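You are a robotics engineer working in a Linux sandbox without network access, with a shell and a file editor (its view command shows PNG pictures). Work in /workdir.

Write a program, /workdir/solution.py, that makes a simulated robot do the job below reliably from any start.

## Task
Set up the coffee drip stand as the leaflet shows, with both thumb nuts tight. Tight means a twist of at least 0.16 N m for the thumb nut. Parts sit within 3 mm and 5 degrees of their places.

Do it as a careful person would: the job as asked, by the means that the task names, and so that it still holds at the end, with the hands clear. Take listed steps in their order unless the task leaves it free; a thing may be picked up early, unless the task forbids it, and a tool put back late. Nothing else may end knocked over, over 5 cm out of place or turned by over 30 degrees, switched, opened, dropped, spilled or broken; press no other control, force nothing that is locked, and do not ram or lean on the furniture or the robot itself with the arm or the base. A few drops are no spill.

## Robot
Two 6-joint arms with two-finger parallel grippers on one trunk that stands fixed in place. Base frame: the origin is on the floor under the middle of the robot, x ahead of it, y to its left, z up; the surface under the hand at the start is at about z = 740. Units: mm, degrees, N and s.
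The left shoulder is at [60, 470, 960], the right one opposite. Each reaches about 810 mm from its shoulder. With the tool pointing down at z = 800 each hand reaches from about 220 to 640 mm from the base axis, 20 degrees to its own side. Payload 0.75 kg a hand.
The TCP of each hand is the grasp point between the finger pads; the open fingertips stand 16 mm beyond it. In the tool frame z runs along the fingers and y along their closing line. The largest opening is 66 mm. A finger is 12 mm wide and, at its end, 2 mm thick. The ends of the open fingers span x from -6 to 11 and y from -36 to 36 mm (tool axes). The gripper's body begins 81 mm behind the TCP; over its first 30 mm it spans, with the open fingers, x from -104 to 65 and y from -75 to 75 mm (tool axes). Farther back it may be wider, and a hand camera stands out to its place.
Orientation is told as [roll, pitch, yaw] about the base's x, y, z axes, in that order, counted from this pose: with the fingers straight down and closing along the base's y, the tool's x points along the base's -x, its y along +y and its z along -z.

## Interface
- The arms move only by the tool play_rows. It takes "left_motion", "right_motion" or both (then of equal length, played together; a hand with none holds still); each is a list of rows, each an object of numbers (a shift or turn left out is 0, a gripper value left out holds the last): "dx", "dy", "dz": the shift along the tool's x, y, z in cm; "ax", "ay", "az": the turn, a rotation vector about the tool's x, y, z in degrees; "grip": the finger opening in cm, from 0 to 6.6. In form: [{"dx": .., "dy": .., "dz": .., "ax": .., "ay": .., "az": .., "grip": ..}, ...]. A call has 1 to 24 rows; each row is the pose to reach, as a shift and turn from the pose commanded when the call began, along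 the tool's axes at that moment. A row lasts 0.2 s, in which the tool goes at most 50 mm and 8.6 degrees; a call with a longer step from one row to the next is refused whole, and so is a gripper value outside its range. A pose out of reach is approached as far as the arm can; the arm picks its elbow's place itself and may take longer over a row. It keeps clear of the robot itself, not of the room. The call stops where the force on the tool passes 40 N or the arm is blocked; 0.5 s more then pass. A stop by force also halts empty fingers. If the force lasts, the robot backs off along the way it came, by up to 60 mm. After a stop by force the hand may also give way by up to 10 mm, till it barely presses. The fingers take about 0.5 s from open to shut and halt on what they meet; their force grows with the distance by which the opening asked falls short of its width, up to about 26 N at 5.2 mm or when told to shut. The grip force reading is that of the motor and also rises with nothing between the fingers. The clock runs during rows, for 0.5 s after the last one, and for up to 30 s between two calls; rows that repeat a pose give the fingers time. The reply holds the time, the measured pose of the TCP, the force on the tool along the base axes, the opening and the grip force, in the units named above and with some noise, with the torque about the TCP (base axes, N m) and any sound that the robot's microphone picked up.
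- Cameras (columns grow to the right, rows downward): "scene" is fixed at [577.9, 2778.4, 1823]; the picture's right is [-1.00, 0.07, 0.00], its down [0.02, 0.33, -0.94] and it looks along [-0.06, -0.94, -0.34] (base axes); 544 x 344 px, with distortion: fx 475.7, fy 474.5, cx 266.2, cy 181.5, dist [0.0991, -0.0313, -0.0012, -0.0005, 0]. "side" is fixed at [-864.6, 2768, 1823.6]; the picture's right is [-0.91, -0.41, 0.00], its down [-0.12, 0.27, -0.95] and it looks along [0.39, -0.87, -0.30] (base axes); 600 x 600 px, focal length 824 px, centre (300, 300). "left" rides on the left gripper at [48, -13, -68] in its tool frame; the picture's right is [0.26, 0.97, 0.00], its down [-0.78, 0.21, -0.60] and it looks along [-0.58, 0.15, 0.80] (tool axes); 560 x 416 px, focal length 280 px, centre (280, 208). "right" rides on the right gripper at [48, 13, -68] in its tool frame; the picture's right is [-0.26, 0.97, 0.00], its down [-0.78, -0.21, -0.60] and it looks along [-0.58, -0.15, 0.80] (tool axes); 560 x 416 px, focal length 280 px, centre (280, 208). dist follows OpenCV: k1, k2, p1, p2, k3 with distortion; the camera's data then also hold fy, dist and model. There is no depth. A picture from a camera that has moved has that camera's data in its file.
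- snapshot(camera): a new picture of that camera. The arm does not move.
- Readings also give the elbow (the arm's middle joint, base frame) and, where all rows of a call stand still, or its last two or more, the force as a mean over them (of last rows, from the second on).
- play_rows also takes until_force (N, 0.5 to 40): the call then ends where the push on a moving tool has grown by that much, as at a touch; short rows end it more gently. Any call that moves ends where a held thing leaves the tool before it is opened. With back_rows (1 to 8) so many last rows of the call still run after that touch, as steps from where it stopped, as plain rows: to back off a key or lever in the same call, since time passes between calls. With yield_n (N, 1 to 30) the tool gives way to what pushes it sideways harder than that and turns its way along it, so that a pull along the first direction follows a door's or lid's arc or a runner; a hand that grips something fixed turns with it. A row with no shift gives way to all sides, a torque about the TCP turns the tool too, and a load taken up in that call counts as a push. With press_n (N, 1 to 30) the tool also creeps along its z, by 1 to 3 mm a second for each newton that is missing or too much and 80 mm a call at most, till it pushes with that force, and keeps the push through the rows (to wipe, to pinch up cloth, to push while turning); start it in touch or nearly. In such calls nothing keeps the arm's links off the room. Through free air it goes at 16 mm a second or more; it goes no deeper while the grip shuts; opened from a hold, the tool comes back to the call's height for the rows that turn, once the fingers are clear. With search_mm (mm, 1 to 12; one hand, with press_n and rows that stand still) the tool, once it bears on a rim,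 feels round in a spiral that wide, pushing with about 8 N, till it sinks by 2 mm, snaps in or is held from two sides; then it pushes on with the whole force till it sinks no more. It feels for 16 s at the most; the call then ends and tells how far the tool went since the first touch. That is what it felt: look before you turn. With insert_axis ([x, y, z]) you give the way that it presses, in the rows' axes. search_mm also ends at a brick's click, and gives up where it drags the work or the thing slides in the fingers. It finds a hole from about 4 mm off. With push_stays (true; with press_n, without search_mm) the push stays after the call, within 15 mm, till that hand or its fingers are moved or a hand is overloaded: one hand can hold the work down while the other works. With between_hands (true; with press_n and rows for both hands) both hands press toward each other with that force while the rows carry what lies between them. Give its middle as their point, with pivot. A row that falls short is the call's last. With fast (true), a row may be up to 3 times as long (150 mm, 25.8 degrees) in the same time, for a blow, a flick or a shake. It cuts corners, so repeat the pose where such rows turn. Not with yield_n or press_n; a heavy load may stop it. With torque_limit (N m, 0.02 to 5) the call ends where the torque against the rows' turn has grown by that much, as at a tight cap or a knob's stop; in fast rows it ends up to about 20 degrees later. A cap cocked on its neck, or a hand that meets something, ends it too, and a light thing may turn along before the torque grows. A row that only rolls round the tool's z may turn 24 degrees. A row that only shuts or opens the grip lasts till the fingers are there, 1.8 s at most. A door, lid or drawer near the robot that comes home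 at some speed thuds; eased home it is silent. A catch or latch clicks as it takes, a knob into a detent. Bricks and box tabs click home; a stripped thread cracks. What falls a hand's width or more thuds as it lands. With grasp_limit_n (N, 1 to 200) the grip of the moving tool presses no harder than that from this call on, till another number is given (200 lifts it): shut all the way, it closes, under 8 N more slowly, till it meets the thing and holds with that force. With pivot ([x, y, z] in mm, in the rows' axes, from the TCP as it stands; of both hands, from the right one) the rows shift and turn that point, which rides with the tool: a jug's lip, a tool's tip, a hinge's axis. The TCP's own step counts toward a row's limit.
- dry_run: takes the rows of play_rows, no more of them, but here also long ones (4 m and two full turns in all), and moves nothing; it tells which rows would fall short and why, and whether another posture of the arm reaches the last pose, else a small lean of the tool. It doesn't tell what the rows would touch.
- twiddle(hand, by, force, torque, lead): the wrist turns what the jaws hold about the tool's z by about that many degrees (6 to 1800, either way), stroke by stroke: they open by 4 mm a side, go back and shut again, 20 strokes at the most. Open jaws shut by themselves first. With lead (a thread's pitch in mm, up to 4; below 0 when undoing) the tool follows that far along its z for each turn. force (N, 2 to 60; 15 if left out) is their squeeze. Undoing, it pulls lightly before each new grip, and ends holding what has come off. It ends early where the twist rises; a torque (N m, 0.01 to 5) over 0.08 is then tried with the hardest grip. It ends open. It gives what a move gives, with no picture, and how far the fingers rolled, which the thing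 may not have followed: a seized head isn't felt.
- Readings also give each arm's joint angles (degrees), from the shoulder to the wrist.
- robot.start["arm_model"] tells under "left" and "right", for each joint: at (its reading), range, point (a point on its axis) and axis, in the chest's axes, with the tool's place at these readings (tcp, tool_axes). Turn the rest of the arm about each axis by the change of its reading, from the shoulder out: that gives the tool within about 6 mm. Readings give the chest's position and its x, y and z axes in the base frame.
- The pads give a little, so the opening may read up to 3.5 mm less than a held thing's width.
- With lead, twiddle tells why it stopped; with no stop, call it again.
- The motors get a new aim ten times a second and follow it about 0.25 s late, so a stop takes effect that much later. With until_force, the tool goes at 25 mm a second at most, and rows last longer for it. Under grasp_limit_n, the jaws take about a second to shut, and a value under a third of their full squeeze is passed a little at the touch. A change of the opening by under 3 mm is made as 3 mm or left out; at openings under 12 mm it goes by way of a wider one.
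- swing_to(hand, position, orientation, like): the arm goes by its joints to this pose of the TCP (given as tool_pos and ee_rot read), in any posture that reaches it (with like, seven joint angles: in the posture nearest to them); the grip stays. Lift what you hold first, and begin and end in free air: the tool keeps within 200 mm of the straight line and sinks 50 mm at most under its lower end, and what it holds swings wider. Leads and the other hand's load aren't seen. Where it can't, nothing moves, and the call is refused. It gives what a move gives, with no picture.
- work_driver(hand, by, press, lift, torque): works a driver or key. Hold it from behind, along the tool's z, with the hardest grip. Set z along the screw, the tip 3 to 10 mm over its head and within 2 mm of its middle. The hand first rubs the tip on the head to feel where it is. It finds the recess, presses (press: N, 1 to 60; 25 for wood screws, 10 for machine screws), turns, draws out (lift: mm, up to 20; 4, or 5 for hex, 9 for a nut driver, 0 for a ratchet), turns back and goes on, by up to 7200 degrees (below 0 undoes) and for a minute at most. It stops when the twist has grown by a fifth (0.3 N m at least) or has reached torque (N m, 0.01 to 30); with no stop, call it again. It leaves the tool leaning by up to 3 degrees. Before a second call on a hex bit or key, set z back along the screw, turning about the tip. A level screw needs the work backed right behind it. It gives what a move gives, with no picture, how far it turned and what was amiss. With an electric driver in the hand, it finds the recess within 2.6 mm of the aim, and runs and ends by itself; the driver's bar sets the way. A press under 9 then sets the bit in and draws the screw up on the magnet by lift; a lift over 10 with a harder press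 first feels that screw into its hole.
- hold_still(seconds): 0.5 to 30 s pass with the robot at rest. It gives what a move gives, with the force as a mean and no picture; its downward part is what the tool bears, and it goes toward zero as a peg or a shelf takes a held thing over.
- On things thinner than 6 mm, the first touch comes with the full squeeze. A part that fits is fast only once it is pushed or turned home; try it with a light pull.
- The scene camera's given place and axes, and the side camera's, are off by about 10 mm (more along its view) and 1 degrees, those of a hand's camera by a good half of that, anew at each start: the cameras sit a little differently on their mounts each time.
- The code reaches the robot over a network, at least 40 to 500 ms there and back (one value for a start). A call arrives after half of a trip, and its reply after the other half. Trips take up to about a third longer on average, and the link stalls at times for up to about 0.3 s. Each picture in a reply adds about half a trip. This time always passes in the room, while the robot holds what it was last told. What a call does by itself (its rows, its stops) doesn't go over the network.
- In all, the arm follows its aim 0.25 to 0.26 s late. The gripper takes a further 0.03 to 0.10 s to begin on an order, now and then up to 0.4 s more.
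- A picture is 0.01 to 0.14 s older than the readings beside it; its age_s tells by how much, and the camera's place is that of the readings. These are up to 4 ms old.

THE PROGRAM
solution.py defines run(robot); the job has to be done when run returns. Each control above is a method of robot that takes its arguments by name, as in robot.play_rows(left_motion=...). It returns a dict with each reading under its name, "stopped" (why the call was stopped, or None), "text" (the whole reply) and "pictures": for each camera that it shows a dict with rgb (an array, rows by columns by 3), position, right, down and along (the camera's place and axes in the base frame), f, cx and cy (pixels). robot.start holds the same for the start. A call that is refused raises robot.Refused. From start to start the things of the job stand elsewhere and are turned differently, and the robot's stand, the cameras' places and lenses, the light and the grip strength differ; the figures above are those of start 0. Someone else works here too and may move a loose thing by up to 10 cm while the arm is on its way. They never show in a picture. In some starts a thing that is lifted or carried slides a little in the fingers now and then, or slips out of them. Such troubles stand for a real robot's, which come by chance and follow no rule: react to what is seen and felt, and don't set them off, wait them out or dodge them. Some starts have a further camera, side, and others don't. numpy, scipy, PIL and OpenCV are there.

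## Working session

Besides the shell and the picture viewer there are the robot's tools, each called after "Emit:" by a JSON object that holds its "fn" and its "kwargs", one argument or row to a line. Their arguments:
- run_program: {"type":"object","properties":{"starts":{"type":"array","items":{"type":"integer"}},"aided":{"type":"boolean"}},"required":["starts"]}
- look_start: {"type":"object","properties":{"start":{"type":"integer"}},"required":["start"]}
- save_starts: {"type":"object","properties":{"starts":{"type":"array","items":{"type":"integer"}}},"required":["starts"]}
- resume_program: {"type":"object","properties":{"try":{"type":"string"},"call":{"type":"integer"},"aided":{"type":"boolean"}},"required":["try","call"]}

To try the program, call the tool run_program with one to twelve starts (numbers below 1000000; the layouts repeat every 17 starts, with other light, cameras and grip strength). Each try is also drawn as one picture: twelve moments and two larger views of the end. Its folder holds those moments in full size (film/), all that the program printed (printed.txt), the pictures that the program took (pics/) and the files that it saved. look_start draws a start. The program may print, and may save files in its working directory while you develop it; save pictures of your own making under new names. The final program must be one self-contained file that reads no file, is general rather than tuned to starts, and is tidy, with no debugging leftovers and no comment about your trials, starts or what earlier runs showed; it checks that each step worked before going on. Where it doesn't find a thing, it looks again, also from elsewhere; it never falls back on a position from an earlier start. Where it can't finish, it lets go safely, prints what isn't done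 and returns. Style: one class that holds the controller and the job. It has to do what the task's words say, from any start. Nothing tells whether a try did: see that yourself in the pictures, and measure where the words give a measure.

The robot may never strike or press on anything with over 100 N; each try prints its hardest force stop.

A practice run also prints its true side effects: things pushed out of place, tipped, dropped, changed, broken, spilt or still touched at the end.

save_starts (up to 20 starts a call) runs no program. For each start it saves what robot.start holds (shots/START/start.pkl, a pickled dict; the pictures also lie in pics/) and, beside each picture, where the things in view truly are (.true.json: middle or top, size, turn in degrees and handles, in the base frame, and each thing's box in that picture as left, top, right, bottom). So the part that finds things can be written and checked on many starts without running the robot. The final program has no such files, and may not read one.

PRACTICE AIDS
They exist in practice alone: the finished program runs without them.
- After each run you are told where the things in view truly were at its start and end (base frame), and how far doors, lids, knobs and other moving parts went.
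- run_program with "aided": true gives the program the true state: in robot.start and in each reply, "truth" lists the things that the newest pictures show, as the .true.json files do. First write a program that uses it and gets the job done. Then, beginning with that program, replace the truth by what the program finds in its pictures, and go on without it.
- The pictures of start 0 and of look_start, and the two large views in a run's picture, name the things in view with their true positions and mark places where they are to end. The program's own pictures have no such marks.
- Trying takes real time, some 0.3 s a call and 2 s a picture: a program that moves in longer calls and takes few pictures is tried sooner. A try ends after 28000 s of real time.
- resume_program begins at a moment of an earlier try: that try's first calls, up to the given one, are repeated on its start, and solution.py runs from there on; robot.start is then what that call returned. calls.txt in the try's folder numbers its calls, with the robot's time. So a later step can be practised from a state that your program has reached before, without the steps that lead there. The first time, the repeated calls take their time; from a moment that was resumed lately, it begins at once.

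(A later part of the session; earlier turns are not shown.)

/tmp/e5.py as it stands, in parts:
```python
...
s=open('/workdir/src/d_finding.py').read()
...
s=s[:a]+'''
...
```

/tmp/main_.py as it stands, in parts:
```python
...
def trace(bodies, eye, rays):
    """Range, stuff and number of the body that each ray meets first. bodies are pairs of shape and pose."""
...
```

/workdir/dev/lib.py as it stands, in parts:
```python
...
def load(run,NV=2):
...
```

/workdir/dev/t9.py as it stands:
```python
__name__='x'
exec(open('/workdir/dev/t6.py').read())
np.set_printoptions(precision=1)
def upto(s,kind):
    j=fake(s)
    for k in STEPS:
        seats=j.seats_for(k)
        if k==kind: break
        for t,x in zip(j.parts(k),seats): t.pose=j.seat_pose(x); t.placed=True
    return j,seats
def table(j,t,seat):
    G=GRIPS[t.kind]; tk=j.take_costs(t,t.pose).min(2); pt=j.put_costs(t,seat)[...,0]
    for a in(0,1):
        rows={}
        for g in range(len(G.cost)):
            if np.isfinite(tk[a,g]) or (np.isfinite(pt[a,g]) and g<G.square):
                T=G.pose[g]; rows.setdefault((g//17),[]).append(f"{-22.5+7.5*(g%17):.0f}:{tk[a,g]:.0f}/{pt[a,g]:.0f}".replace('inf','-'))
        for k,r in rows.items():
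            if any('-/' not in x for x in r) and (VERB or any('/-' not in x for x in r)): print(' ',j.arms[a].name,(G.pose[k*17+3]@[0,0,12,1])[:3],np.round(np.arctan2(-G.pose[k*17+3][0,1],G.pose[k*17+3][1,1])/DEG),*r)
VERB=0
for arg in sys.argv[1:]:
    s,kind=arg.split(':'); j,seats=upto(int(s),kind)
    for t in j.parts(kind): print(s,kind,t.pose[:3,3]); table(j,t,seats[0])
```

View /workdir/v/a.png

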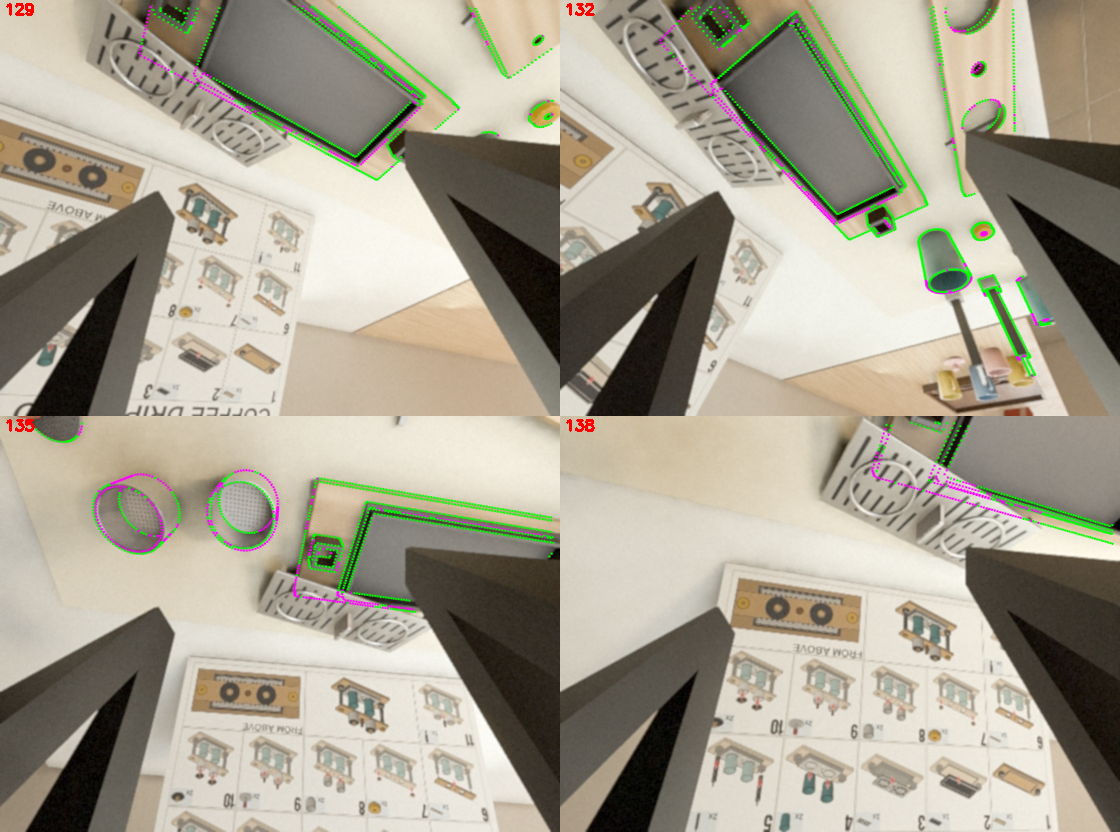

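```bash
cd /workdir && grep -E "adopt|TAKE|SETBACK|FAILED|STAGED" runs/019_start62/log.txt | cut -c1-170 | head -60; echo; grep -E "adopt|TAKE|SETBACK|FAILED|STAGED" runs/019_start63/log.txt | cut -c1-170 | head -44; cat dev/plan_view.py dev/t10.py
```

```text
  46    87   adopt bridge 0.66 [ 362.3 -136.5  755.7] tilt 0
  46    87   adopt pan 0.89 [636.5 192.6 747.3] tilt 0
  46    87   adopt grid 0.77 [ 636.7 -497.1  746.1] tilt 2
  46    87   adopt lid 0.82 [ 381.3 -427.8  748. ] tilt 0
  46    87   adopt lid 0.62 [352.5 273.4 760.1] tilt 179
  46    87   adopt beaker 0.63 [458.2 161.7 747.7] tilt 0
  46    87   adopt beaker 0.59 [325.  181.6 747.9] tilt 1
  46    87   adopt post 0.66 [492.5 260.7 748. ] tilt 0
  46    87   adopt post 0.62 [427.9 260.9 748.1] tilt 1
  46    87   adopt brush 0.69 [ 360.2 -512.4  748. ] tilt 0
  46    87   adopt disc 0.80 [ 476.8 -423.1  748. ] tilt 0
  46    87   adopt disc 0.68 [ 310.8 -344.7  750.4] tilt 20
  46    87   adopt cup 0.66 [ 472.3 -347.7  747.9] tilt 0
  46    87   adopt cup 0.57 [ 565.3 -400.   748. ] tilt 0
  46    87   adopt nut 0.84 [600.4 -91.1 747.9] tilt 0
  46    87   adopt nut 0.71 [357.9 110.1 748. ] tilt 0
  46    87 TAKE nut right  cost 0.3 at [600.4 -91.1 747.9] tilt 0 grip [-0.3  0.6 10.7] lean 22 heading 30
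  55   132 PUT nut right [353.1  44.3 748. ] STAGED
  64   148 TAKE pan left  cost 5.1 at [636.7 193.4 748. ] tilt 0 grip [-43.6  -0.5  14.6] lean 15 heading -108
  79   179 PUT pan left [363.1 -91.2 767.8] STAGED
  94   213 TAKE pan right  cost 0.0 at [363.4 -94.  767.9] tilt 0 grip [-43.6   0.5  14.5] lean 0 heading 89
 130   281 TAKE grid right  cost 0.6 at [ 636.6 -496.2  746.8] tilt 2 grip [-1.5  0.  24.3] lean 15 heading 85
 169   360 TAKE beaker left  cost 1.5 at [458.2 161.9 748. ] tilt 0 grip [-3.   5.2 52.7] lean 45 heading 29
 202   424 TAKE beaker right  cost 1.0 at [325.3 181.5 747.9] tilt 0 grip [-4.6  2.6 52. ] lean 38 heading 60
 234   486 TAKE post left  cost 4.3 at [493.3 261.1 747.9] tilt 0 grip [-0.  -0.8 80. ] lean 8 heading 0
 245   513 PUT post left [396.4  45.3 748. ] STAGED
 254   529 TAKE post left  cost 1.0 at [428.6 261.7 747.7] tilt 0 grip [ 6.5  0.  82.4] lean 38 heading -91
 286   587 TAKE post right  cost 0.2 at [396.5  45.4 747.1] tilt 1 grip [ 0.   3.1 80.5] lean 15 heading 37
 317   646 TAKE bridge right  cost 0.0 at [ 362.8 -136.7  755.7] tilt 0 grip [0.  1.1 2.1] lean 8 heading 89
 352   710 TAKE nut right  cost 0.7 at [358.4 110.4 747.4] tilt 0 grip [ 0.3  0.6 10.7] lean 22 heading 61
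 403   812 TAKE nut right  cost 0.0 at [353.5  45.3 747.3] tilt 0 grip [ 0.4  0.4 10.6] lean 8 heading 11
 662  1417 TAKE cup right  cost 0.1 at [ 472.3 -347.8  748.2] tilt 0 grip [-1.6  0.  36.1] lean 15 heading -90
 697  1488 TAKE cup right  cost 0.1 at [ 565.3 -400.1  748.3] tilt 0 grip [ 2.5  0.7 36.4] lean 15 heading -75
 704  1511 SETBACK RuntimeError('the cup is not where it was')
 712  1523   adopt cup 0.63 [ 565.3 -400.2  748. ] tilt 0
 712  1523 TAKE cup right  cost 0.1 at [ 565.3 -400.2  748. ] tilt 0 grip [ 2.5  0.7 36.4] lean 15 heading -75
 715  1529 SETBACK RuntimeError('the cup is not where it was')
 723  1541   adopt cup 0.68 [ 565.1 -400.2  748. ] tilt 0
 723  1541 TAKE cup right  cost 0.1 at [ 565.1 -400.2  748. ] tilt 0 grip [ 2.5  0.7 36.4] lean 15 heading -75
 755  1605 TAKE disc right  cost 0.6 at [ 311.  -344.4  749.9] tilt 21 grip [-0.  -0.2 30.9] lean 25 heading 90
 793  1676 TAKE disc right  cost 0.4 at [ 476.7 -423.4  748.5] tilt 1 grip [ 0.6  0.4 31.2] lean 16 heading -60
 832  1752 SETBACK RuntimeError('no grip takes the part to its place')
 834  1784 SETBACK RuntimeError('no grip takes the part to its place')
 836  1816 SETBACK RuntimeError('no grip takes the part to its place')
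 838  1849 SETBACK RuntimeError('no grip takes the part to its place')
 840  1881 SETBACK RuntimeError('no grip takes the part to its place')
 842  1913 SETBACK RuntimeError('no grip takes the part to its place')
 844  1945 SETBACK RuntimeError('no grip takes the part to its place')
 846  1977 SETBACK RuntimeError('no grip takes the part to its place')
 848  2010 SETBACK RuntimeError('no grip takes the part to its place')
 850  2042 SETBACK RuntimeError('no grip takes the part to its place')
 852  2074 SETBACK RuntimeError('no grip takes the part to its place')
 854  2106 SETBACK RuntimeError('no grip takes the part to its place')
 856  2138 SETBACK RuntimeError('no grip takes the part to its place')
 858  2170 SETBACK RuntimeError('no grip takes the part to its place')
 860  2202 SETBACK RuntimeError('no grip takes the part to its place')
 860  2202 FAILED lid no grip takes the part to its place
 866  2245 TAKE brush right  cost 0.0 at [ 360.1 -512.2  748.3] tilt 0 grip [ 1.   0.  66.1] lean 8 heading -90

  46    78   adopt bridge 0.69 [419.9  11.4 755.7] tilt 0
  46    78   adopt pan 0.91 [693.2 318.4 749.6] tilt 0
  46    78   adopt grid 0.77 [ 674.6 -340.2  736.2] tilt 2
  46    78   adopt lid 0.78 [ 411.9 -259.5  747.7] tilt 0
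  46    78   adopt lid 0.71 [416.3 221.7 748. ] tilt 0
  46    78   adopt beaker 0.69 [526.9 315.7 748. ] tilt 0
  46    78   adopt beaker 0.65 [526.4 225.9 748. ] tilt 0
  46    78   adopt post 0.66 [549.7 410.8 748.1] tilt 0
  46    78   adopt post 0.59 [488.5 414.6 757.8] tilt 6
  46    78   adopt brush 0.64 [ 417.3 -362.4  747.9] tilt 0
  46    78   adopt disc 0.78 [ 501.5 -381.   747.8] tilt 0
  46    78   adopt disc 0.64 [ 380.1 -175.2  747.9] tilt 0
  46    78   adopt cup 0.63 [ 633.4 -193.2  747.8] tilt 1
  46    78   adopt cup 0.60 [ 555.3 -184.8  747.8] tilt 0
  46    78   adopt nut 0.82 [652.2  88.2 747.9] tilt 0
  46    78   adopt nut 0.74 [373.6 304.8 746.4] tilt 51
  46    78 SETBACK RuntimeError('no grip takes the part to its place')
  48   106 SETBACK RuntimeError('no grip takes the part to its place')
  50   112 SETBACK RuntimeError('no grip takes the part to its place')
  52   117 SETBACK RuntimeError('no grip takes the part to its place')
  54   123 SETBACK RuntimeError('no grip takes the part to its place')
  56   128 SETBACK RuntimeError('no grip takes the part to its place')
  56   128 TAKE pan left  cost 2.1 at [693.4 317.5 749. ] tilt 0 grip [ 43.6 -20.6  16.5] lean 30 heading 22
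  94   196 TAKE grid right  cost 4.6 at [ 674.3 -341.8  736.4] tilt 2 grip [-9.5  0.  28.1] lean 53 heading 60
 137   279 TAKE beaker left  cost 1.4 at [526.4 225.2 747.9] tilt 1 grip [-4.2  4.2 52.7] lean 46 heading 45
 176   349 TAKE beaker left  cost 0.3 at [526.4 315.3 748. ] tilt 0 grip [-1.8  3.1 50.8] lean 23 heading 30
 212   411 TAKE post left  cost 5.0 at [550.1 410.7 748.3] tilt 0 grip [-0.  -0.8 80. ] lean 7 heading -1
 224   432 PUT post left [472.6  61.4 747.9] STAGED
 234   450 TAKE post right  cost 0.6 at [472.8  61.3 747.9] tilt 0 grip [-0.  -5.4 81.6] lean 30 heading 38
 270   510 TAKE post left  cost 0.2 at [489.2 414.6 757.5] tilt 6 grip [ 3.1  0.  80.5] lean 12 heading -89
 308   576 TAKE bridge left  cost 5.7 at [420.4  10.9 755.4] tilt 0 grip [ 0.  56.6  3.3] lean 37 heading -90
 346   638 SETBACK RuntimeError('no grip takes the part to its place')
 348   670 SETBACK RuntimeError('no grip takes the part to its place')
 350   701 SETBACK RuntimeError('no grip takes the part to its place')
 352   731 SETBACK RuntimeError('no grip takes the part to its place')
 354   762 SETBACK RuntimeError('no grip takes the part to its place')
 356   792 SETBACK RuntimeError('no grip takes the part to its place')
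 358   824 SETBACK RuntimeError('no grip takes the part to its place')
 360   856 SETBACK RuntimeError('no grip takes the part to its place')
 362   887 SETBACK RuntimeError('no grip takes the part to its place')
 364   918 SETBACK RuntimeError('no grip takes the part to its place')
 366   950 SETBACK RuntimeError('no grip takes the part to its place')
 368   981 SETBACK RuntimeError('no grip takes the part to its place')
 370  1013 SETBACK RuntimeError('no grip takes the part to its place')
__name__='x'
exec(open('/workdir/dev/t6.py').read())
def top(j,title=''):
    im=np.full((560,420,3),255,np.uint8); P=lambda p:(int((p[0]-120)*.55),int((500-p[1])*.55))
    b=j.board[:2,3]+BOARD; cv2.rectangle(im,P(b[0]),P(b[1]),(200,200,200),1)
    for s in(1,-1):
        for r in (600,700): cv2.circle(im,P(shoulder(s)),int(r*.55),(200,220,255),1)
    for t in j.things:
        if t.kind in('holder','stand'): continue
        u=np.array([P(p) for p in carry(t.pose,t.shape.points)]); cv2.polylines(im,[cv2.convexHull(u)],True,(0,0,0),1); cv2.putText(im,t.kind[:3]+(f'{tilt_of(t.pose)/DEG:.0f}' if tilt_of(t.pose)>.05 else ''),P(t.pose[:3,3]+[-18,-4,0]),0,.35,(255,0,0),1)
    cv2.putText(im,title,(5,280),0,.7,(0,0,255),2); return im
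sheet([top(fake(int(s)),s) for s in sys.argv[1:]],4)
import sys; ARGS=sys.argv[1:]; sys.argv=sys.argv[:1]
exec(open('/workdir/dev/t9.py').read())
def reason(j,arm,t,W,grip,w,room):
    best=[]
    for sp in GRIPS[t.kind].spins:
        T=W@sp@grip; qs=[j.joints_for(arm,at) for at in (T,shifted(T,rise_of(t.kind)*UP),backed(T,50))]
        bad=[f'q{k}={q[k]/DEG:.0f}@{n}' for n,q in enumerate(qs) for k in range(6) if not JOINT_LOW[k]<q[k]<JOINT_HIGH[k]]
        if bad: best.append((100+len(bad),bad[0])); continue
        hit=(9,)
        for way in(0,12,25,50):
            c,r,wa=arm_balls(arm.side,backed(T,way)[None],opened(w,room)[None])
            for nm,b in [('fix',(FIXTURES,j.board))]+[(x.kind,(x.shape,x.pose if x is not t else W)) for x in j.things]:
                g=(gaps([b],c,r+wa)-r)[0]; k=(g/wa).argmin(); hit=min(hit,((g/wa)[k],nm,k,g[k]))
        best.append((-hit[0],f'{hit[1]}#{hit[2]}:{hit[3]:.0f}(q1={qs[0][1]/DEG:.0f},q2={qs[1][2]/DEG:.0f})'))
    return min(best)[1]
def probe(s,kind,a,point,heading,w,depth,leans,skew=0):
    j,seats=upto(s,kind); t=j.parts(kind)[0]; print(s,kind,j.arms[a].name,point,heading,skew)
    for l in leans:
        g=lambda k:hand_pose(point,(heading+k)*DEG,l*DEG)@pose([-.5,0,depth-TIP])
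        print('   ',l,'take',reason(j,j.arms[a],t,t.pose,g(skew),np.array(w),7),' put',reason(j,j.arms[a],t,j.seat_pose(seats[0]),g(0),np.array(w),3.5))
exec(ARGS[0])
```

```bash
cd /workdir && python3 - <<'E'
exec(open('dev/lib.py').read())
ims=[]
for r in ('019_start62','019_start63'):
    f=sorted(glob.glob(f'runs/{r}/film/*.png')); print(f)
E
ls runs/019_start62/film
```

```text
['runs/019_start62/film/00_0s.png', 'runs/019_start62/film/01_53s.png', 'runs/019_start62/film/02_139s.png', 'runs/019_start62/film/03_225s.png', 'runs/019_start62/film/04_354s.png', 'runs/019_start62/film/05_556s.png', 'runs/019_start62/film/06_764s.png', 'runs/019_start62/film/07_998s.png', 'runs/019_start62/film/08_1232s.png', 'runs/019_start62/film/09_1519s.png', 'runs/019_start62/film/10_1880s.png', 'runs/019_start62/film/11_2316s.png']
['runs/019_start63/film/00_0s.png', 'runs/019_start63/film/01_42s.png', 'runs/019_start63/film/02_106s.png', 'runs/019_start63/film/03_169s.png', 'runs/019_start63/film/04_242s.png', 'runs/019_start63/film/05_337s.png', 'runs/019_start63/film/06_422s.png', 'runs/019_start63/film/07_582s.png', 'runs/019_start63/film/08_917s.png', 'runs/019_start63/film/09_1166s.png', 'runs/019_start63/film/10_1367s.png', 'runs/019_start63/film/11_1578s.png']
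00_0s.png
01_53s.png
02_139s.png
03_225s.png
04_354s.png
05_556s.png
06_764s.png
07_998s.png
08_1232s.png
09_1519s.png
10_1880s.png
11_2316s.png
```

```bash
cd /workdir && sed -n '/^ 697 /,/^ 735 /p' runs/019_start62/log.txt | grep -E "look|FOLL" | cut -c1-120; python3 dev/show.py 019_start62 701 704 715 726 729 669 -n 3
```

```text
 697  1488   look l brid:0.70 ?cup:0.48 
 704  1511   look r ?cup:0.30 
 709  1519   look r base:0.74 
 712  1523   look r base:0.54 
 715  1529   look r ?cup:0.30 
 720  1538   look r base:0.66 
 723  1541   look r base:0.69 
 726  1548   look r ?cup:0.25 
 729  1553   look r ?cup:0.40 
 734  1560   look r *cup:0.40 | hand cup [-0.   0.1  0.  -0.  -0.  -0.1] | off [  60.5 -315.7 -119.4] tilt 2.0 sd 2.33
 739  1572   look r brid:0.81 *cup:0.54 | hand cup [ 0.8  0.7 -0.2 -1.   1.7  0.1] | off [-1.   0.5 32.1] tilt 2.0 sd 0.
 742  1580   look l base:0.60 brid:0.70 *cup:0.47 | hand cup [ 0.6  0.5 -0.1 -0.9  1.7  0. ] | off [-0.6  0.4 33.2] tilt
 749  1592   look r base:0.45 brid:0.68 ?cup:0.49 
 751  1594   look l base:0.55 brid:0.73 ?cup:0.55 
 755  1605   look r brid:0.91 ?cup:0.49 
 758  1613   FOLLOWED disc 0.28 [-1.9 -0.  -4.1 -1.5  2.9 -0.5]
 758  1613   look r base:0.49 ?disc:0.76 
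 761  1617   look r base:0.50 ?disc:0.79 
 768  1627   look r base:0.57 *disc:0.76 | hand disc [ 0.1  0.2 -0.2 -0.3  0.4 -0.2] | off [-194.4 -154.2 -116.3] tilt 1
 773  1642   look r base:0.91 *disc:0.68 cup:0.76 | hand disc [ 0.1  0.2 -0.5 -0.3  0.2 -0.2] | off [ 0.7 -0.6 51. ] til
 776  1650   look l *disc:0.67 cup:0.53 | hand disc [ 0.4  0.3 -1.3 -0.5  0.2 -0.2] | off [ 0.9 -0.2 53.3] tilt 0.1 sd 0
 791  1674   look r base:0.91 ?disc:0.74 cup:0.66 
 793  1676   look l ?disc:0.64 cup:0.39 
 797  1689   look r ?disc:0.83 
 800  1693   look r ?disc:0.81 
 807  1703   look r *disc:0.78 | hand disc [-0.4 -0.3  0.1  0.2 -0.4  0.1] | off [ -30.5 -338.  -114.8] tilt 1.6 sd 0.77
 812  1715   look r base:0.63 *disc:0.60 cup:0.44 | hand disc [-0.4 -0.2  0.2  0.1 -0.3  0.1] | off [-0.4 -0.5 51.8] til
 815  1724   look l *disc:0.58 cup:0.68 | hand disc [-0.1 -0.1 -0.  -0.1  0.3  0.1] | off [-1.1 -0.9 52.9] tilt 0.9 sd 0
 830  1750   look r base:0.73 ?disc:0.67 cup:0.52 
 832  1752   look l ?disc:0.81 cup:0.51 
 869  2252   look r ?brus:0.74 
 872  2256   look r ?brus:0.77 
 877  2264   look r *brus:0.84 | hand brush [-2.  -0.2 -0.1 -0.3 -1.5 -0.1] | off [-147.4 -376.3  -91.1] tilt 1.6 sd 1.0
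 882  2276   look r base:0.74 brid:0.72 *brus:0.79 | hand brush [-1.9 -0.3 -0.2 -0.2 -1.5 -0.1] | off [-0.9 -0.  39.1] t
 885  2284   look l base:0.55 brid:0.75 *brus:0.50 | hand brush [-1.5 -0.2 -0.4 -0.3 -1.2 -0.1] | off [-1.2 -0.5 39.7] t
 894  2300   look r base:0.78 brid:0.78 ?brus:0.66 
 896  2301   look l base:0.59 brid:0.72 ?brus:0.77 Traceback (most recent call last):
  File "/workdir/dev/show.py", line 12, in <module>
    f=PIC[c]; v=develop(np.array(Image.open(f).convert('RGB')))
      ~~~^^^
KeyError: 701
```

```bash
cd /workdir && python3 dev/show.py 019_start62 704 726 729 734 -n 2 -k 2 -c 130,20,430,260; cp v/a.png v/b.png;  python3 dev/show.py 019_start62 704 726 729 734 -n 2 -k 2 -c 130,20,430,260 -raw
```

```text
(no output)
```

View /workdir/v/b.png

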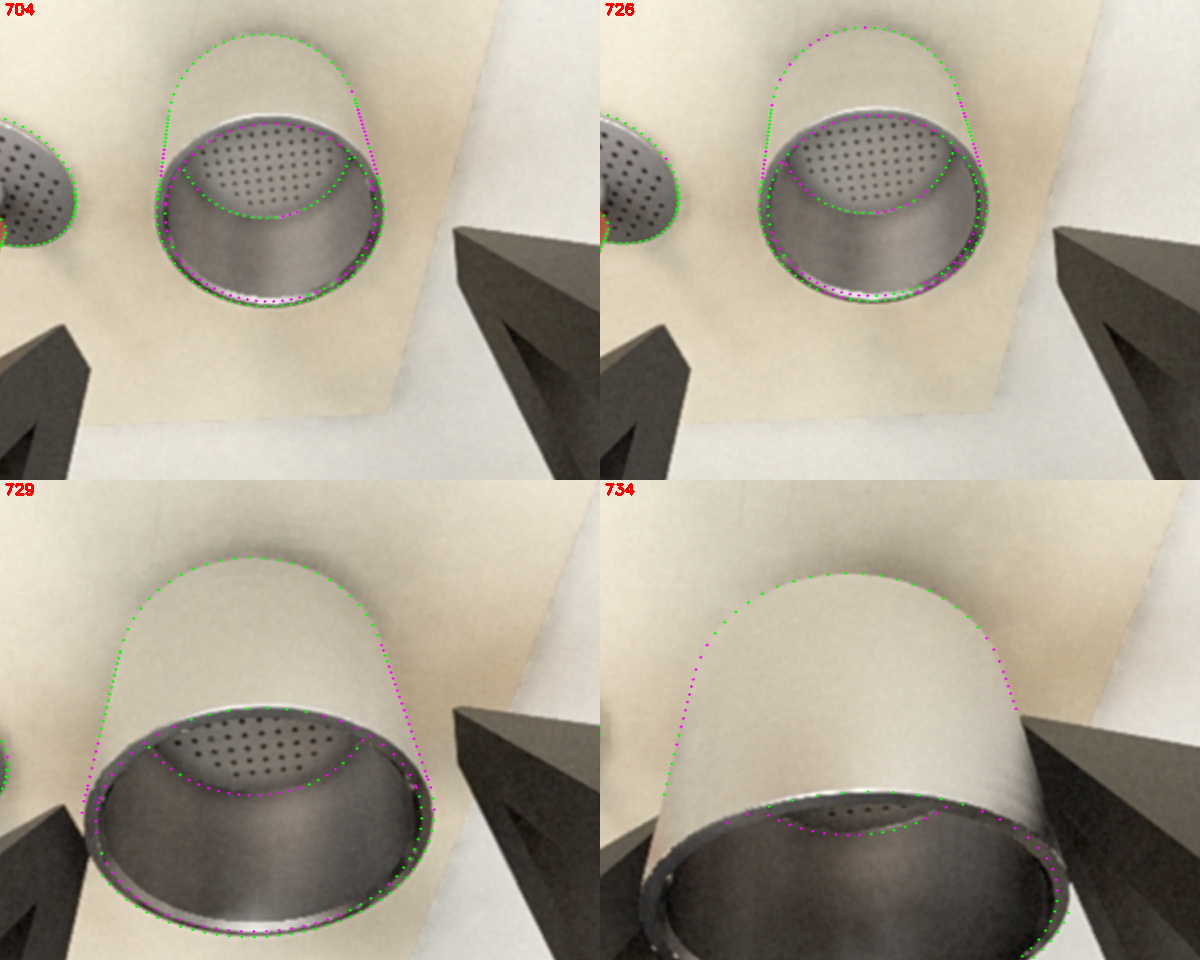

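```bash
cd /workdir && for d in runs/019_*; do python3 - $d <<'E'
import sys,re
L=open(sys.argv[1]+'/log.txt').read().split('\n'); seq=[]; out=[]
for l in L:
    m=re.search(r'STROKE (\S+) \((\w+)',l)
    if m: seq.append(m.group(1)[:-2]+('!' if m.group(2)=='True' else ''))
    elif seq and ('look' in l or 'SETBACK' in l): out.append(f"n{len(seq)} sum{sum(int(x.strip('!')) for x in seq)/360:.1f} [{seq[0]}..] "+' '.join(seq[-7:])); seq=[]
print(sys.argv[1][-2:],*out,sep=' | ')
E
done; cat dev/tru.py; python3 dev/tru.py 019_start61 post beaker; grep -B14 -A3 "cannot be seated" runs/019_start51/log.txt | cut -c1-200
```

```text
51 | n17 sum6.4 [150..] 150 150 150 149 149 38! 8! | n17 sum6.3 [150..] 150 150 150 150 150 24! 4!
52 | n21 sum6.5 [120..] 120 120 120 120 120 61! 3! | n30 sum7.6 [105..] 39! 70! 105 41! 104 16! 16!
53 | n23 sum7.3 [135..] 135 135 37! 43! 43! 44! 44! | n23 sum6.4 [105..] 105 105 105 105 105 72! 17!
55
57 | n40 sum8.3 [90..] 33! 35! 90 39! 40! 42! 42! | n8 sum1.0 [24!..] 20! 24! 23! 90 89 46! 34!
59
60 | n17 sum6.3 [150..] 150 150 150 150 150 31! 6! | n18 sum6.3 [135..] 135 135 135 135 135 115! 2!
61 | n20 sum6.5 [135..] 135 135 134 134 24! 35! 5! | n17 sum6.3 [150..] 150 150 150 150 150 19! 3!
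62 | n17 sum6.4 [150..] 150 150 150 150 150 37! 9! | n27 sum6.4 [90..] 90 90 90 90 90 46! 17!
63
66
67 | n25 sum6.8 [105..] 105 105 105 105 105 18! 19! | n30 sum8.4 [120..] 15! 120 15! 120 24! 60! 3!
"""tru.py run [kinds] : changes in true positions over time"""
import pickle,glob,sys,numpy as np
run=glob.glob(f'/workdir/runs/{sys.argv[1]}*')[0]; R=pickle.load(open(run+'/trace.pkl','rb'))['raw']; known=[]; want=sys.argv[2].split(',') if len(sys.argv)>2 else None
for c,(n,kw,rep) in enumerate(R,1):
    for t in (rep.get('truth') or []) if n=='snapshot' else []:
        if want and not any(w in t['name'] for w in want): continue
        p=np.array(t.get('centre') or t.get('top'),float); key=(t['name'],tuple(p),t.get('tilt'))
        if key not in known:
            known.append(key); print(c,t['name'].split()[-1],p.astype(int).tolist(),t.get('yaw'),t.get('tilt') or '',end=' | ')
5 post [430, 365, 825] -90.0  | 5 post [495, 365, 825] -90.0  | 237 post [428, 365, 856] -89.0  | 242 post [511, 94, 883] -1.0 2 | 245 post [512, 93, 883] 0.0 2 | 258 post [510, 95, 843] 0.0  | 309 post [493, 366, 855] -90.0  | 313 post [412, 7, 839] -95.0 2 | 320 post [413, 3, 825] -95.0  | 331 post [412, 3, 854] -96.0  | 336 post [512, -164, 881] -180.0  | 339 post [512, -164, 882] -180.0 1 | 348 post [510, -165, 843] -179.0  | 440 post [510, -164, 843] -180.0  | 639 post [510, -164, 844] 177.0  |   50   124   settle 1 [-2.   1.2  0.2]
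  52   126   look l ?pan:0.61 
  53   128   settle 1 [-0.7 -0.3 -0.3]
  54   130   grip 0 -> 2.2 f33.1 moved [ 0.1  0.  -0.3]
  55   131 PUT pan left [465.1  13.5 765.9] 
  57   133   FOLLOWED pan 0.49 [-2.  -0.6 -1.4  0.7 -1.8 -0.9]
  57   133   look l *pan:0.77 | hand pan [ 0.8  2.9  1.3  1.7 -0.8  0.6] | off [112.8 397.2  -3.6] tilt 2.4 sd 1.81
  60   146   settle 1 [ 0.2  0.6 -0.6]
  62   148   look l base:0.57 *pan:0.45 | hand pan [ 0.8  3.   1.3  1.7 -0.9  0.4] | off [-0.2  0.9 19.8] tilt 0.2 sd 1.53
  62   148   vantage 1.53->0.47 cpu 1.0 [ 517.  -131.9  925.5]
  66   158   look r base:0.60 *pan:0.39 | hand pan [ 0.8  3.   1.3  1.7 -0.9  0.4] | off [-0.4  0.3 20.8] tilt 0.2 sd 1.51
  66   158   vantage 1.51->0.44 cpu 1.2 [ 496.4 -123.5  954.2]
  69   164   look r base:0.61 *pan:0.57 | hand pan [ 1.6  2.1 -0.4  2.8 -0.2  0. ] | off [-1.7  0.9 22.9] tilt 1.0 sd 0.46
  70   166   end off [-1.9  1.4 19.6] tilt 1.0
  70   166 SETBACK RuntimeError('the pan cannot be seated as it is held')
  70   166 PUT pan left [331.1  73.  767.6] STAGED
  72   167   look l base:0.64 brid:0.59 *pan:0.61 | hand pan [ 2.1  2.6 -1.1  1.9  0.1  0. ] | off [132.8 -57.6  18.3] tilt 0.7 sd 1.58
  76   181   settle 1 [-0.7  0.6 -1.3]
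```

```bash
cd /workdir && grep -B9 "cannot be seated" runs/019_start52/log.txt runs/019_start61/log.txt runs/019_start60/log.txt -h | grep -v settle | cut -c1-200; grep -B8 "is blocked" runs/019_start57/log.txt | cut -c1-200; grep -h -B7 -A12 "SETBACK.*held thing" runs/019_start60/log.txt runs/019_start51/log.txt | grep -v settle| cut -c1-160
```

```text
  82   172   look l *pan:0.39 | hand pan [-0.  -0.4  0.1  0.1  0.   0.1] | off [108.3 351.3 -10.2] tilt 1.2 sd 2.76
  87   184   FOLLOWED pan 0.24 [-4.6  4.3  3.4 -0.   1.9  0.7]
  87   184   look l base:0.74 *pan:0.58 | hand pan [ 2.8 -4.9 -4.5  1.3 -0.  -1.1] | off [-6.1  4.3 21.6] tilt 1.5 sd 1.71
  87   184   vantage 1.71->0.46 cpu 0.9 [557.3 -99.9 868.9]
  90   192   look r base:0.54 *pan:0.61 | hand pan [-3.2 -3.7 -0.1 -0.1 -1.  -0.1] | off [-4.4 -3.5 20. ] tilt 1.0 sd 0.49
  90   192   vantage 0.49->0.36 cpu 0.8 [402.2 -84.7 900.6]
  94   204   look r base:0.69 *pan:0.39 | hand pan [-3.2 -3.7 -0.1 -0.1 -1.  -0.1] | off [-4.2 -3.5 21.3] tilt 1.1 sd 0.48
  95   206   end off [-5.1 -2.8 17.7] tilt 1.0
  95   206 SETBACK RuntimeError('the pan cannot be seated as it is held')
--
  49   129   look l ?pan:0.88 
  52   133   look l ?pan:0.89 
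  56   140   grip 0 -> 2.2 f32.7 moved [-0.2 -0.1 -0. ]
  57   142 PUT pan left [507.2 -39.3 765.9] 
  59   143   FOLLOWED pan 0.55 [ 0.7  2.1  0.2 -0.5  1.4  0. ]
  59   143   look l *pan:0.80 | hand pan [ 1.4  2.  -0.9  1.4  0.2 -0.7] | off [127.1 365.2 -11.5] tilt 2.6 sd 1.90
  59   143   end off [127.1 365.2 -11.5] tilt 2.6
  59   143 SETBACK RuntimeError('the pan cannot be seated as it is held')
--
 176   371   look l *beak:0.79 | hand beaker [-0.1 -0.4  0.9 -0.2 -1.2 -0.1] | off [ 50.9 259.7 -29.9] tilt 0.9 sd 1.04
 181   382   look l base:0.75 grid:0.63 *beak:0.16 | hand beaker [-0.1 -0.4  0.9 -0.2 -1.2 -0.1] | off [ 0.6 -1.  21.7] tilt 0.4 sd 0.97
 181   382   vantage 0.97->0.38 cpu 2.1 [ 478.1 -165.2  918.9]
 184   391   FOLLOWED beaker 0.09 [  3.5 -11.5 -16.8 -10.4  -3.8  -0.1]
 184   391   look r base:0.67 grid:0.62 *beak:0.67 | hand beaker [  3.5  -3.4  21.1   1.3 -12.1  -1.5] | off [  4.8 -12.8   6.1] tilt 11.6 sd 0.58
 184   391   vantage 0.58->0.31 cpu 2.1 [ 535.3 -129.8  881.1]
 187   400   look r base:0.71 grid:0.78 *beak:0.61 | hand beaker [  3.4  -3.5  21.2   1.4 -12.4  -1.5] | off [  5.  -13.1   6.4] tilt 11.9 sd 0.33
 188   402   end off [  5.7 -12.7  13.2] tilt 11.8
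 188   402 SETBACK RuntimeError('the beaker cannot be seated as it is held')
 155   326   look l base:0.58 *beak:0.57 | hand beaker [-3.5 -0.6 -0.4  0.2 -3.6 -0.2] | off [-0.5  0.3 14.6] tilt 0.3 sd 0.77
 155   326   settle 0 [-0.7  0.1  9.6]
 156   329   rub 0 [-0.3 -0.8  2.3 -0.1  0.  -0.1] F [-0.2, -0.4, 3.1] | off [-0.3 -0.9 -0.2] tilt 0.1 sd 0.77
 157   330   grip 62 -> 61.9 f0.0 moved [ 0.3 -0.2  0.1]
 158   333   end off [ 0.1 -1.2 -0. ] tilt 0.0
 158   333   plan cpu 0.4
 158   333 TAKE beaker right  cost 2.8 at [454.3 145.8 747.9] tilt 0 grip [-4.2  4.2 52.7] lean 45 heading 50
 163   345   look r base:0.60 ?beak:0.41 
 163   345 SETBACK RuntimeError('the grip on the beaker is blocked')
  52   125   look l ?pan:0.88 
  57   133   grip 0 -> 2.4 f25.7 moved [ 0.1 -0.2  0.2]
  58   135 PUT pan left [512.4 -28.6 765.9] 
  60   136   look l *pan:0.33 | hand pan [-10.3   1.3   4.3   5.7  -0.   13.8] | off [116.1 356.6 -11.5] tilt 0.8 sd 2.91
  61   140   STOP stopped in row 8 (left hand): the held thing left the tool; the commanded pose is now the measured one | t: 140.0 left_tool_pos: [557.2, 282.3
  62   141   end off [ 83.8 333.9 134.9] tilt 0.2
  62   141 SETBACK RuntimeError('the left arm was stopped: stopped in row 8 (left hand): the held thing left the tool; the commanded pose is now the measured on
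  62   141   FORGET pan
  63   142   grip 13 -> 12.9 f0.1 moved [0.7 0.3 1.4]
  64   144   grip 66 -> 66.1 f0.0 moved [0. 0. 0.]
  67   148   look l base:0.65 
  70   153   look l base:0.63 
  70   153   adopt pan 0.97 [579.4 319.3 747.8] tilt 0
  70   153   plan cpu 1.9
  70   153 TAKE pan left  cost 4.1 at [579.4 319.3 747.8] tilt 0 grip [43.6 -0.5 14.6] lean 7 heading -78
  73   162   look l ?pan:0.71 
  76   166   look l ?pan:0.63 
--
 686  1576   look r ?cup:0.36 
 688  1581   grip 0 -> 55.0 f33.1 moved [0.  0.  0.1]
 689  1583 PUT cup right [465.2 -39.1 892.3] 
 691  1584   look r *cup:0.24 | hand cup [-0.  -0.   0.  -0.1  0.  -0.2] | off [ -33.  -246.8 -121.9] tilt 0.6 sd 2.49
 692  1588   STOP stopped in row 7 (right hand): the held thing left the tool; the commanded pose is now the measured one | t: 1587.8 left_tool_pos: [294.7, 403
 693  1589   end off [ -67.  -263.5  -14. ] tilt 0.4
 693  1589 SETBACK RuntimeError('the right arm was stopped: stopped in row 7 (right hand): the held thing left the tool; the commanded pose is now the measured 
 694  1590   grip 66 -> 66.0 f0.1 moved [0. 0. 0.]
 694  1590   FORGET cup
 695  1591   grip 13 -> 13.0 f0.1 moved [ 0.1 -0.   0.2]
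 698  1598   look r base:0.66 
 701  1601   look r base:0.81 
 701  1601   adopt cup 0.65 [ 425.9 -288.3  747.9] tilt 0
 701  1601   plan cpu 0.4
 701  1601 TAKE cup right  cost 0.1 at [ 425.9 -288.3  747.9] tilt 0 grip [ 1.8  1.8 36.4] lean 15 heading -45
 704  1609   look r ?cup:0.28 
 707  1614   look r ?cup:0.43 
```

```bash
cd /workdir && for d in runs/019_* runs/017_*; do python3 - $d <<'E'
import sys,re
L=open(sys.argv[1]+'/log.txt').read().split('\n'); seq=[]; out=[]
for l in L:
    m=re.search(r'STROKE (\S+) \((\w+)',l)
    if m: seq.append((float(m.group(1)),m.group(2)=='True'))
    elif seq and ('look' in l or 'SETBACK' in l):
        k=[i for i,s in enumerate(seq) if s[1]]; k=k[0] if k else len(seq)-1
        out.append(f"first@{sum(a for a,_ in seq[:k+1])/360:.2f}: "+' '.join(f"{a:.0f}{'!'*s}" for a,s in seq[k-1:])); seq=[]
if out: print(sys.argv[1][-2:],*out,sep=' | ')
E
done; python3 dev/show.py 019_start52 82 87 90 94 -n 2
```

```text
51 | first@6.34: 149 38! 8! | first@6.32: 150 24! 4!
52 | first@6.50: 120 61! 3! | first@6.40: 105 98! 40! 39! 70! 105 41! 104 16! 16!
53 | first@6.85: 135 37! 43! 43! 44! 44! | first@6.32: 105 72! 17!
57 | first@6.33: 90 29! 90 35! 90 23! 90 34! 36! 33! 35! 90 39! 40! 42! 42! | first@0.07: 34!
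60 | first@6.33: 150 31! 6! | first@6.32: 135 115! 2!
61 | first@6.43: 134 24! 35! 5! | first@6.30: 150 19! 3!
62 | first@6.35: 150 37! 9! | first@6.38: 90 46! 17!
67 | first@6.76: 105 18! 19! | first@7.10: 120 39! 119 15! 120 15! 120 24! 60! 3!
34 | first@6.35: 150 37! 9! | first@0.03: 13! | first@0.03: 13! | first@0.04: 13! | first@0.04: 13!
37 | first@6.34: 149 35! 7! | first@0.03: 8! | first@0.02: 11! | first@0.02: 11! | first@0.02: 10!
39 | first@6.41: 135 12! 14! | first@6.30: 150 19! 32!
41 | first@6.31: 150 22! 3! | first@6.31: 135 118! 3!
```

View /workdir/v/a.png

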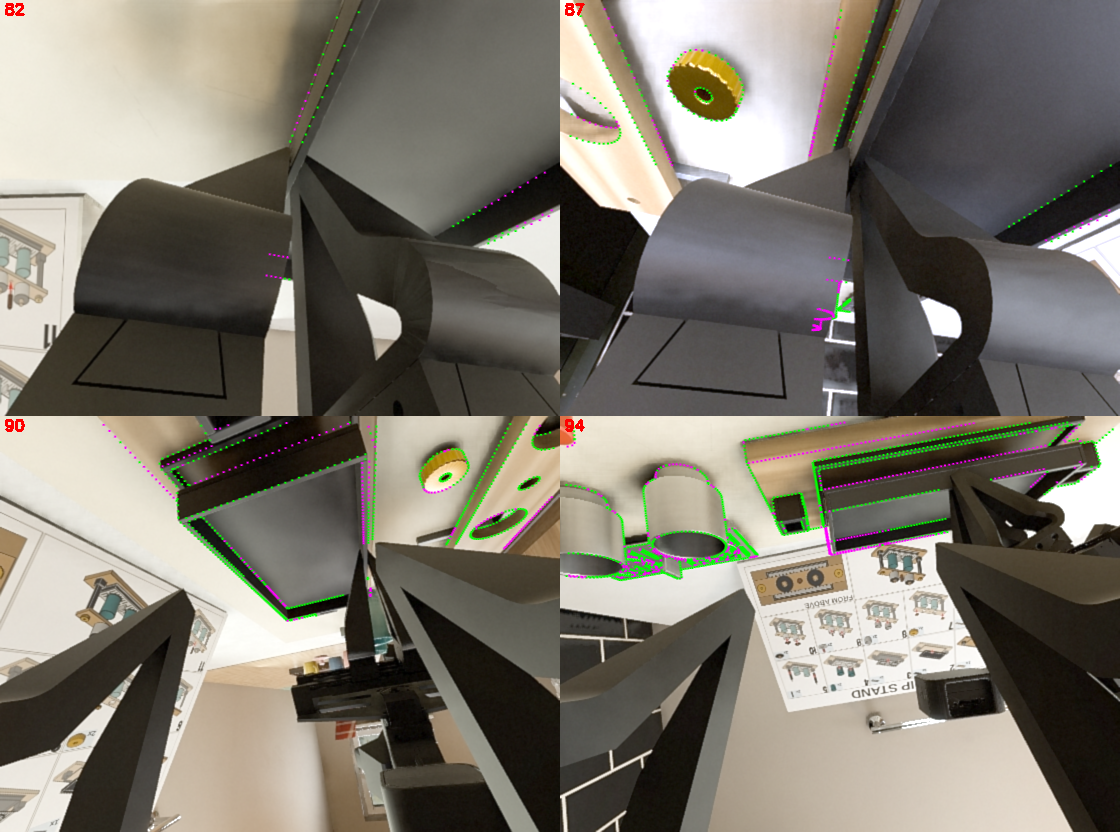

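```bash
cd /workdir && cat > dev/nuts.py <<'E'
"""nuts.py run : true turn of each nut on its post, from release to the end"""
import pickle,glob,sys,numpy as np
for run in sorted(glob.glob(f'/workdir/runs/{sys.argv[1]}*')):
    R=pickle.load(open(run+'/trace.pkl','rb'))['raw']; H={}; P={}
    for c,(n,kw,rep) in enumerate(R,1):
        for t in (rep.get('truth') or []) if n=='snapshot' else []:
            p=t.get('centre')
            if 'post' in t['name'] and 840<p[2]<846: P[int(round(p[1]/60))]=t['yaw']
            if 'nut' in t['name'] and 910<p[2]<925:
                k=min(H,key=lambda y:abs(y-p[1]),default=None); k=k if k is not None and abs(k-p[1])<50 else p[1]
                e=(int(p[2]),int(t['yaw']),P.get(int(round(p[1]/60))))
                if not H.get(k) or H[k][-1]!=e: H.setdefault(k,[]).append(e)
    out=[]
    for k,v in H.items():
        a=[e for e in v if e[0]>919]; b=[e for e in v if e[0]<=919]
        if a and b: out.append(f'y{k:.0f} {a[-1]}->{b[-1]} turn {(a[-1][1]-b[-1][1]-((a[-1][2] or 0)-(b[-1][2] or 0)))%360:.0f}')
    print(run[-2:],*out,sep=' | ')
E
python3 dev/nuts.py 019; python3 dev/nuts.py 017; grep -n "TAKE nut" -A40 runs/019_start53/log.txt | grep -E "TAKE|end off" | head
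```

```text
51 | y-115 (922, 58, -90.0)->(915, -58, -93.0) turn 113 | y146 (922, -39, 0.0)->(915, -158, -3.0) turn 116
52 | y146 (922, -132, 1.0)->(915, 80, -2.0) turn 145 | y-114 (922, 119, -90.0)->(915, -28, -93.0) turn 144
53 | y-165 (922, 134, 90.0)->(915, -34, 88.0) turn 166 | y95 (922, 81, 0.0)->(915, -15, -1.0) turn 95
55
57 | y95 (922, 90, 0.0)->(915, -116, -4.0) turn 202
59
60 | y95 (922, 119, 0.0)->(915, 19, -2.0) turn 98 | y-165 (922, -42, 0.0)->(915, -157, -2.0) turn 113
61 | y95 (922, 46, 0.0)->(915, -76, 0.0) turn 122 | y-164 (922, -48, -180.0)->(915, -150, 178.0) turn 100
62 | y-5 (922, -149, -90.0)->(915, 91, -92.0) turn 118 | y-265 (922, -101, 0.0)->(915, 140, -2.0) turn 117
63
66
67 | y-115 (922, 94, 89.0)->(915, -60, 87.0) turn 152 | y145 (922, -60, 0.0)->(915, 111, -3.0) turn 186
34 | y145 (922, -39, 0.0)->(915, -160, -3.0) turn 118
37 | y145 (922, -94, 0.0)->(915, 143, -3.0) turn 120
39 | y-165 (922, -57, 0.0)->(915, -166, -2.0) turn 107 | y95 (922, 150, 0.0)->(915, 32, -2.0) turn 116
41 | y-165 (922, -41, 1.0)->(915, -156, -2.0) turn 112 | y95 (922, -177, 0.0)->(915, 71, -2.0) turn 110
248: 362   677 TAKE nut right  cost 3.8 at [420.8 155.5 747.5] tilt 0 grip [ 0.9 -0.5 12.8] lean 45 heading 60
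264- 391   724   end off [-0.2  0.1 -0.1] tilt 0.0
266: 391   724 TAKE nut left  cost 0.7 at [363.1 161.  741. ] tilt 9 grip [ 0.   0.7 10.7] lean 31 heading -0
284- 422   776   end off [ 0.4 -0.2  0.1] tilt 0.1
```

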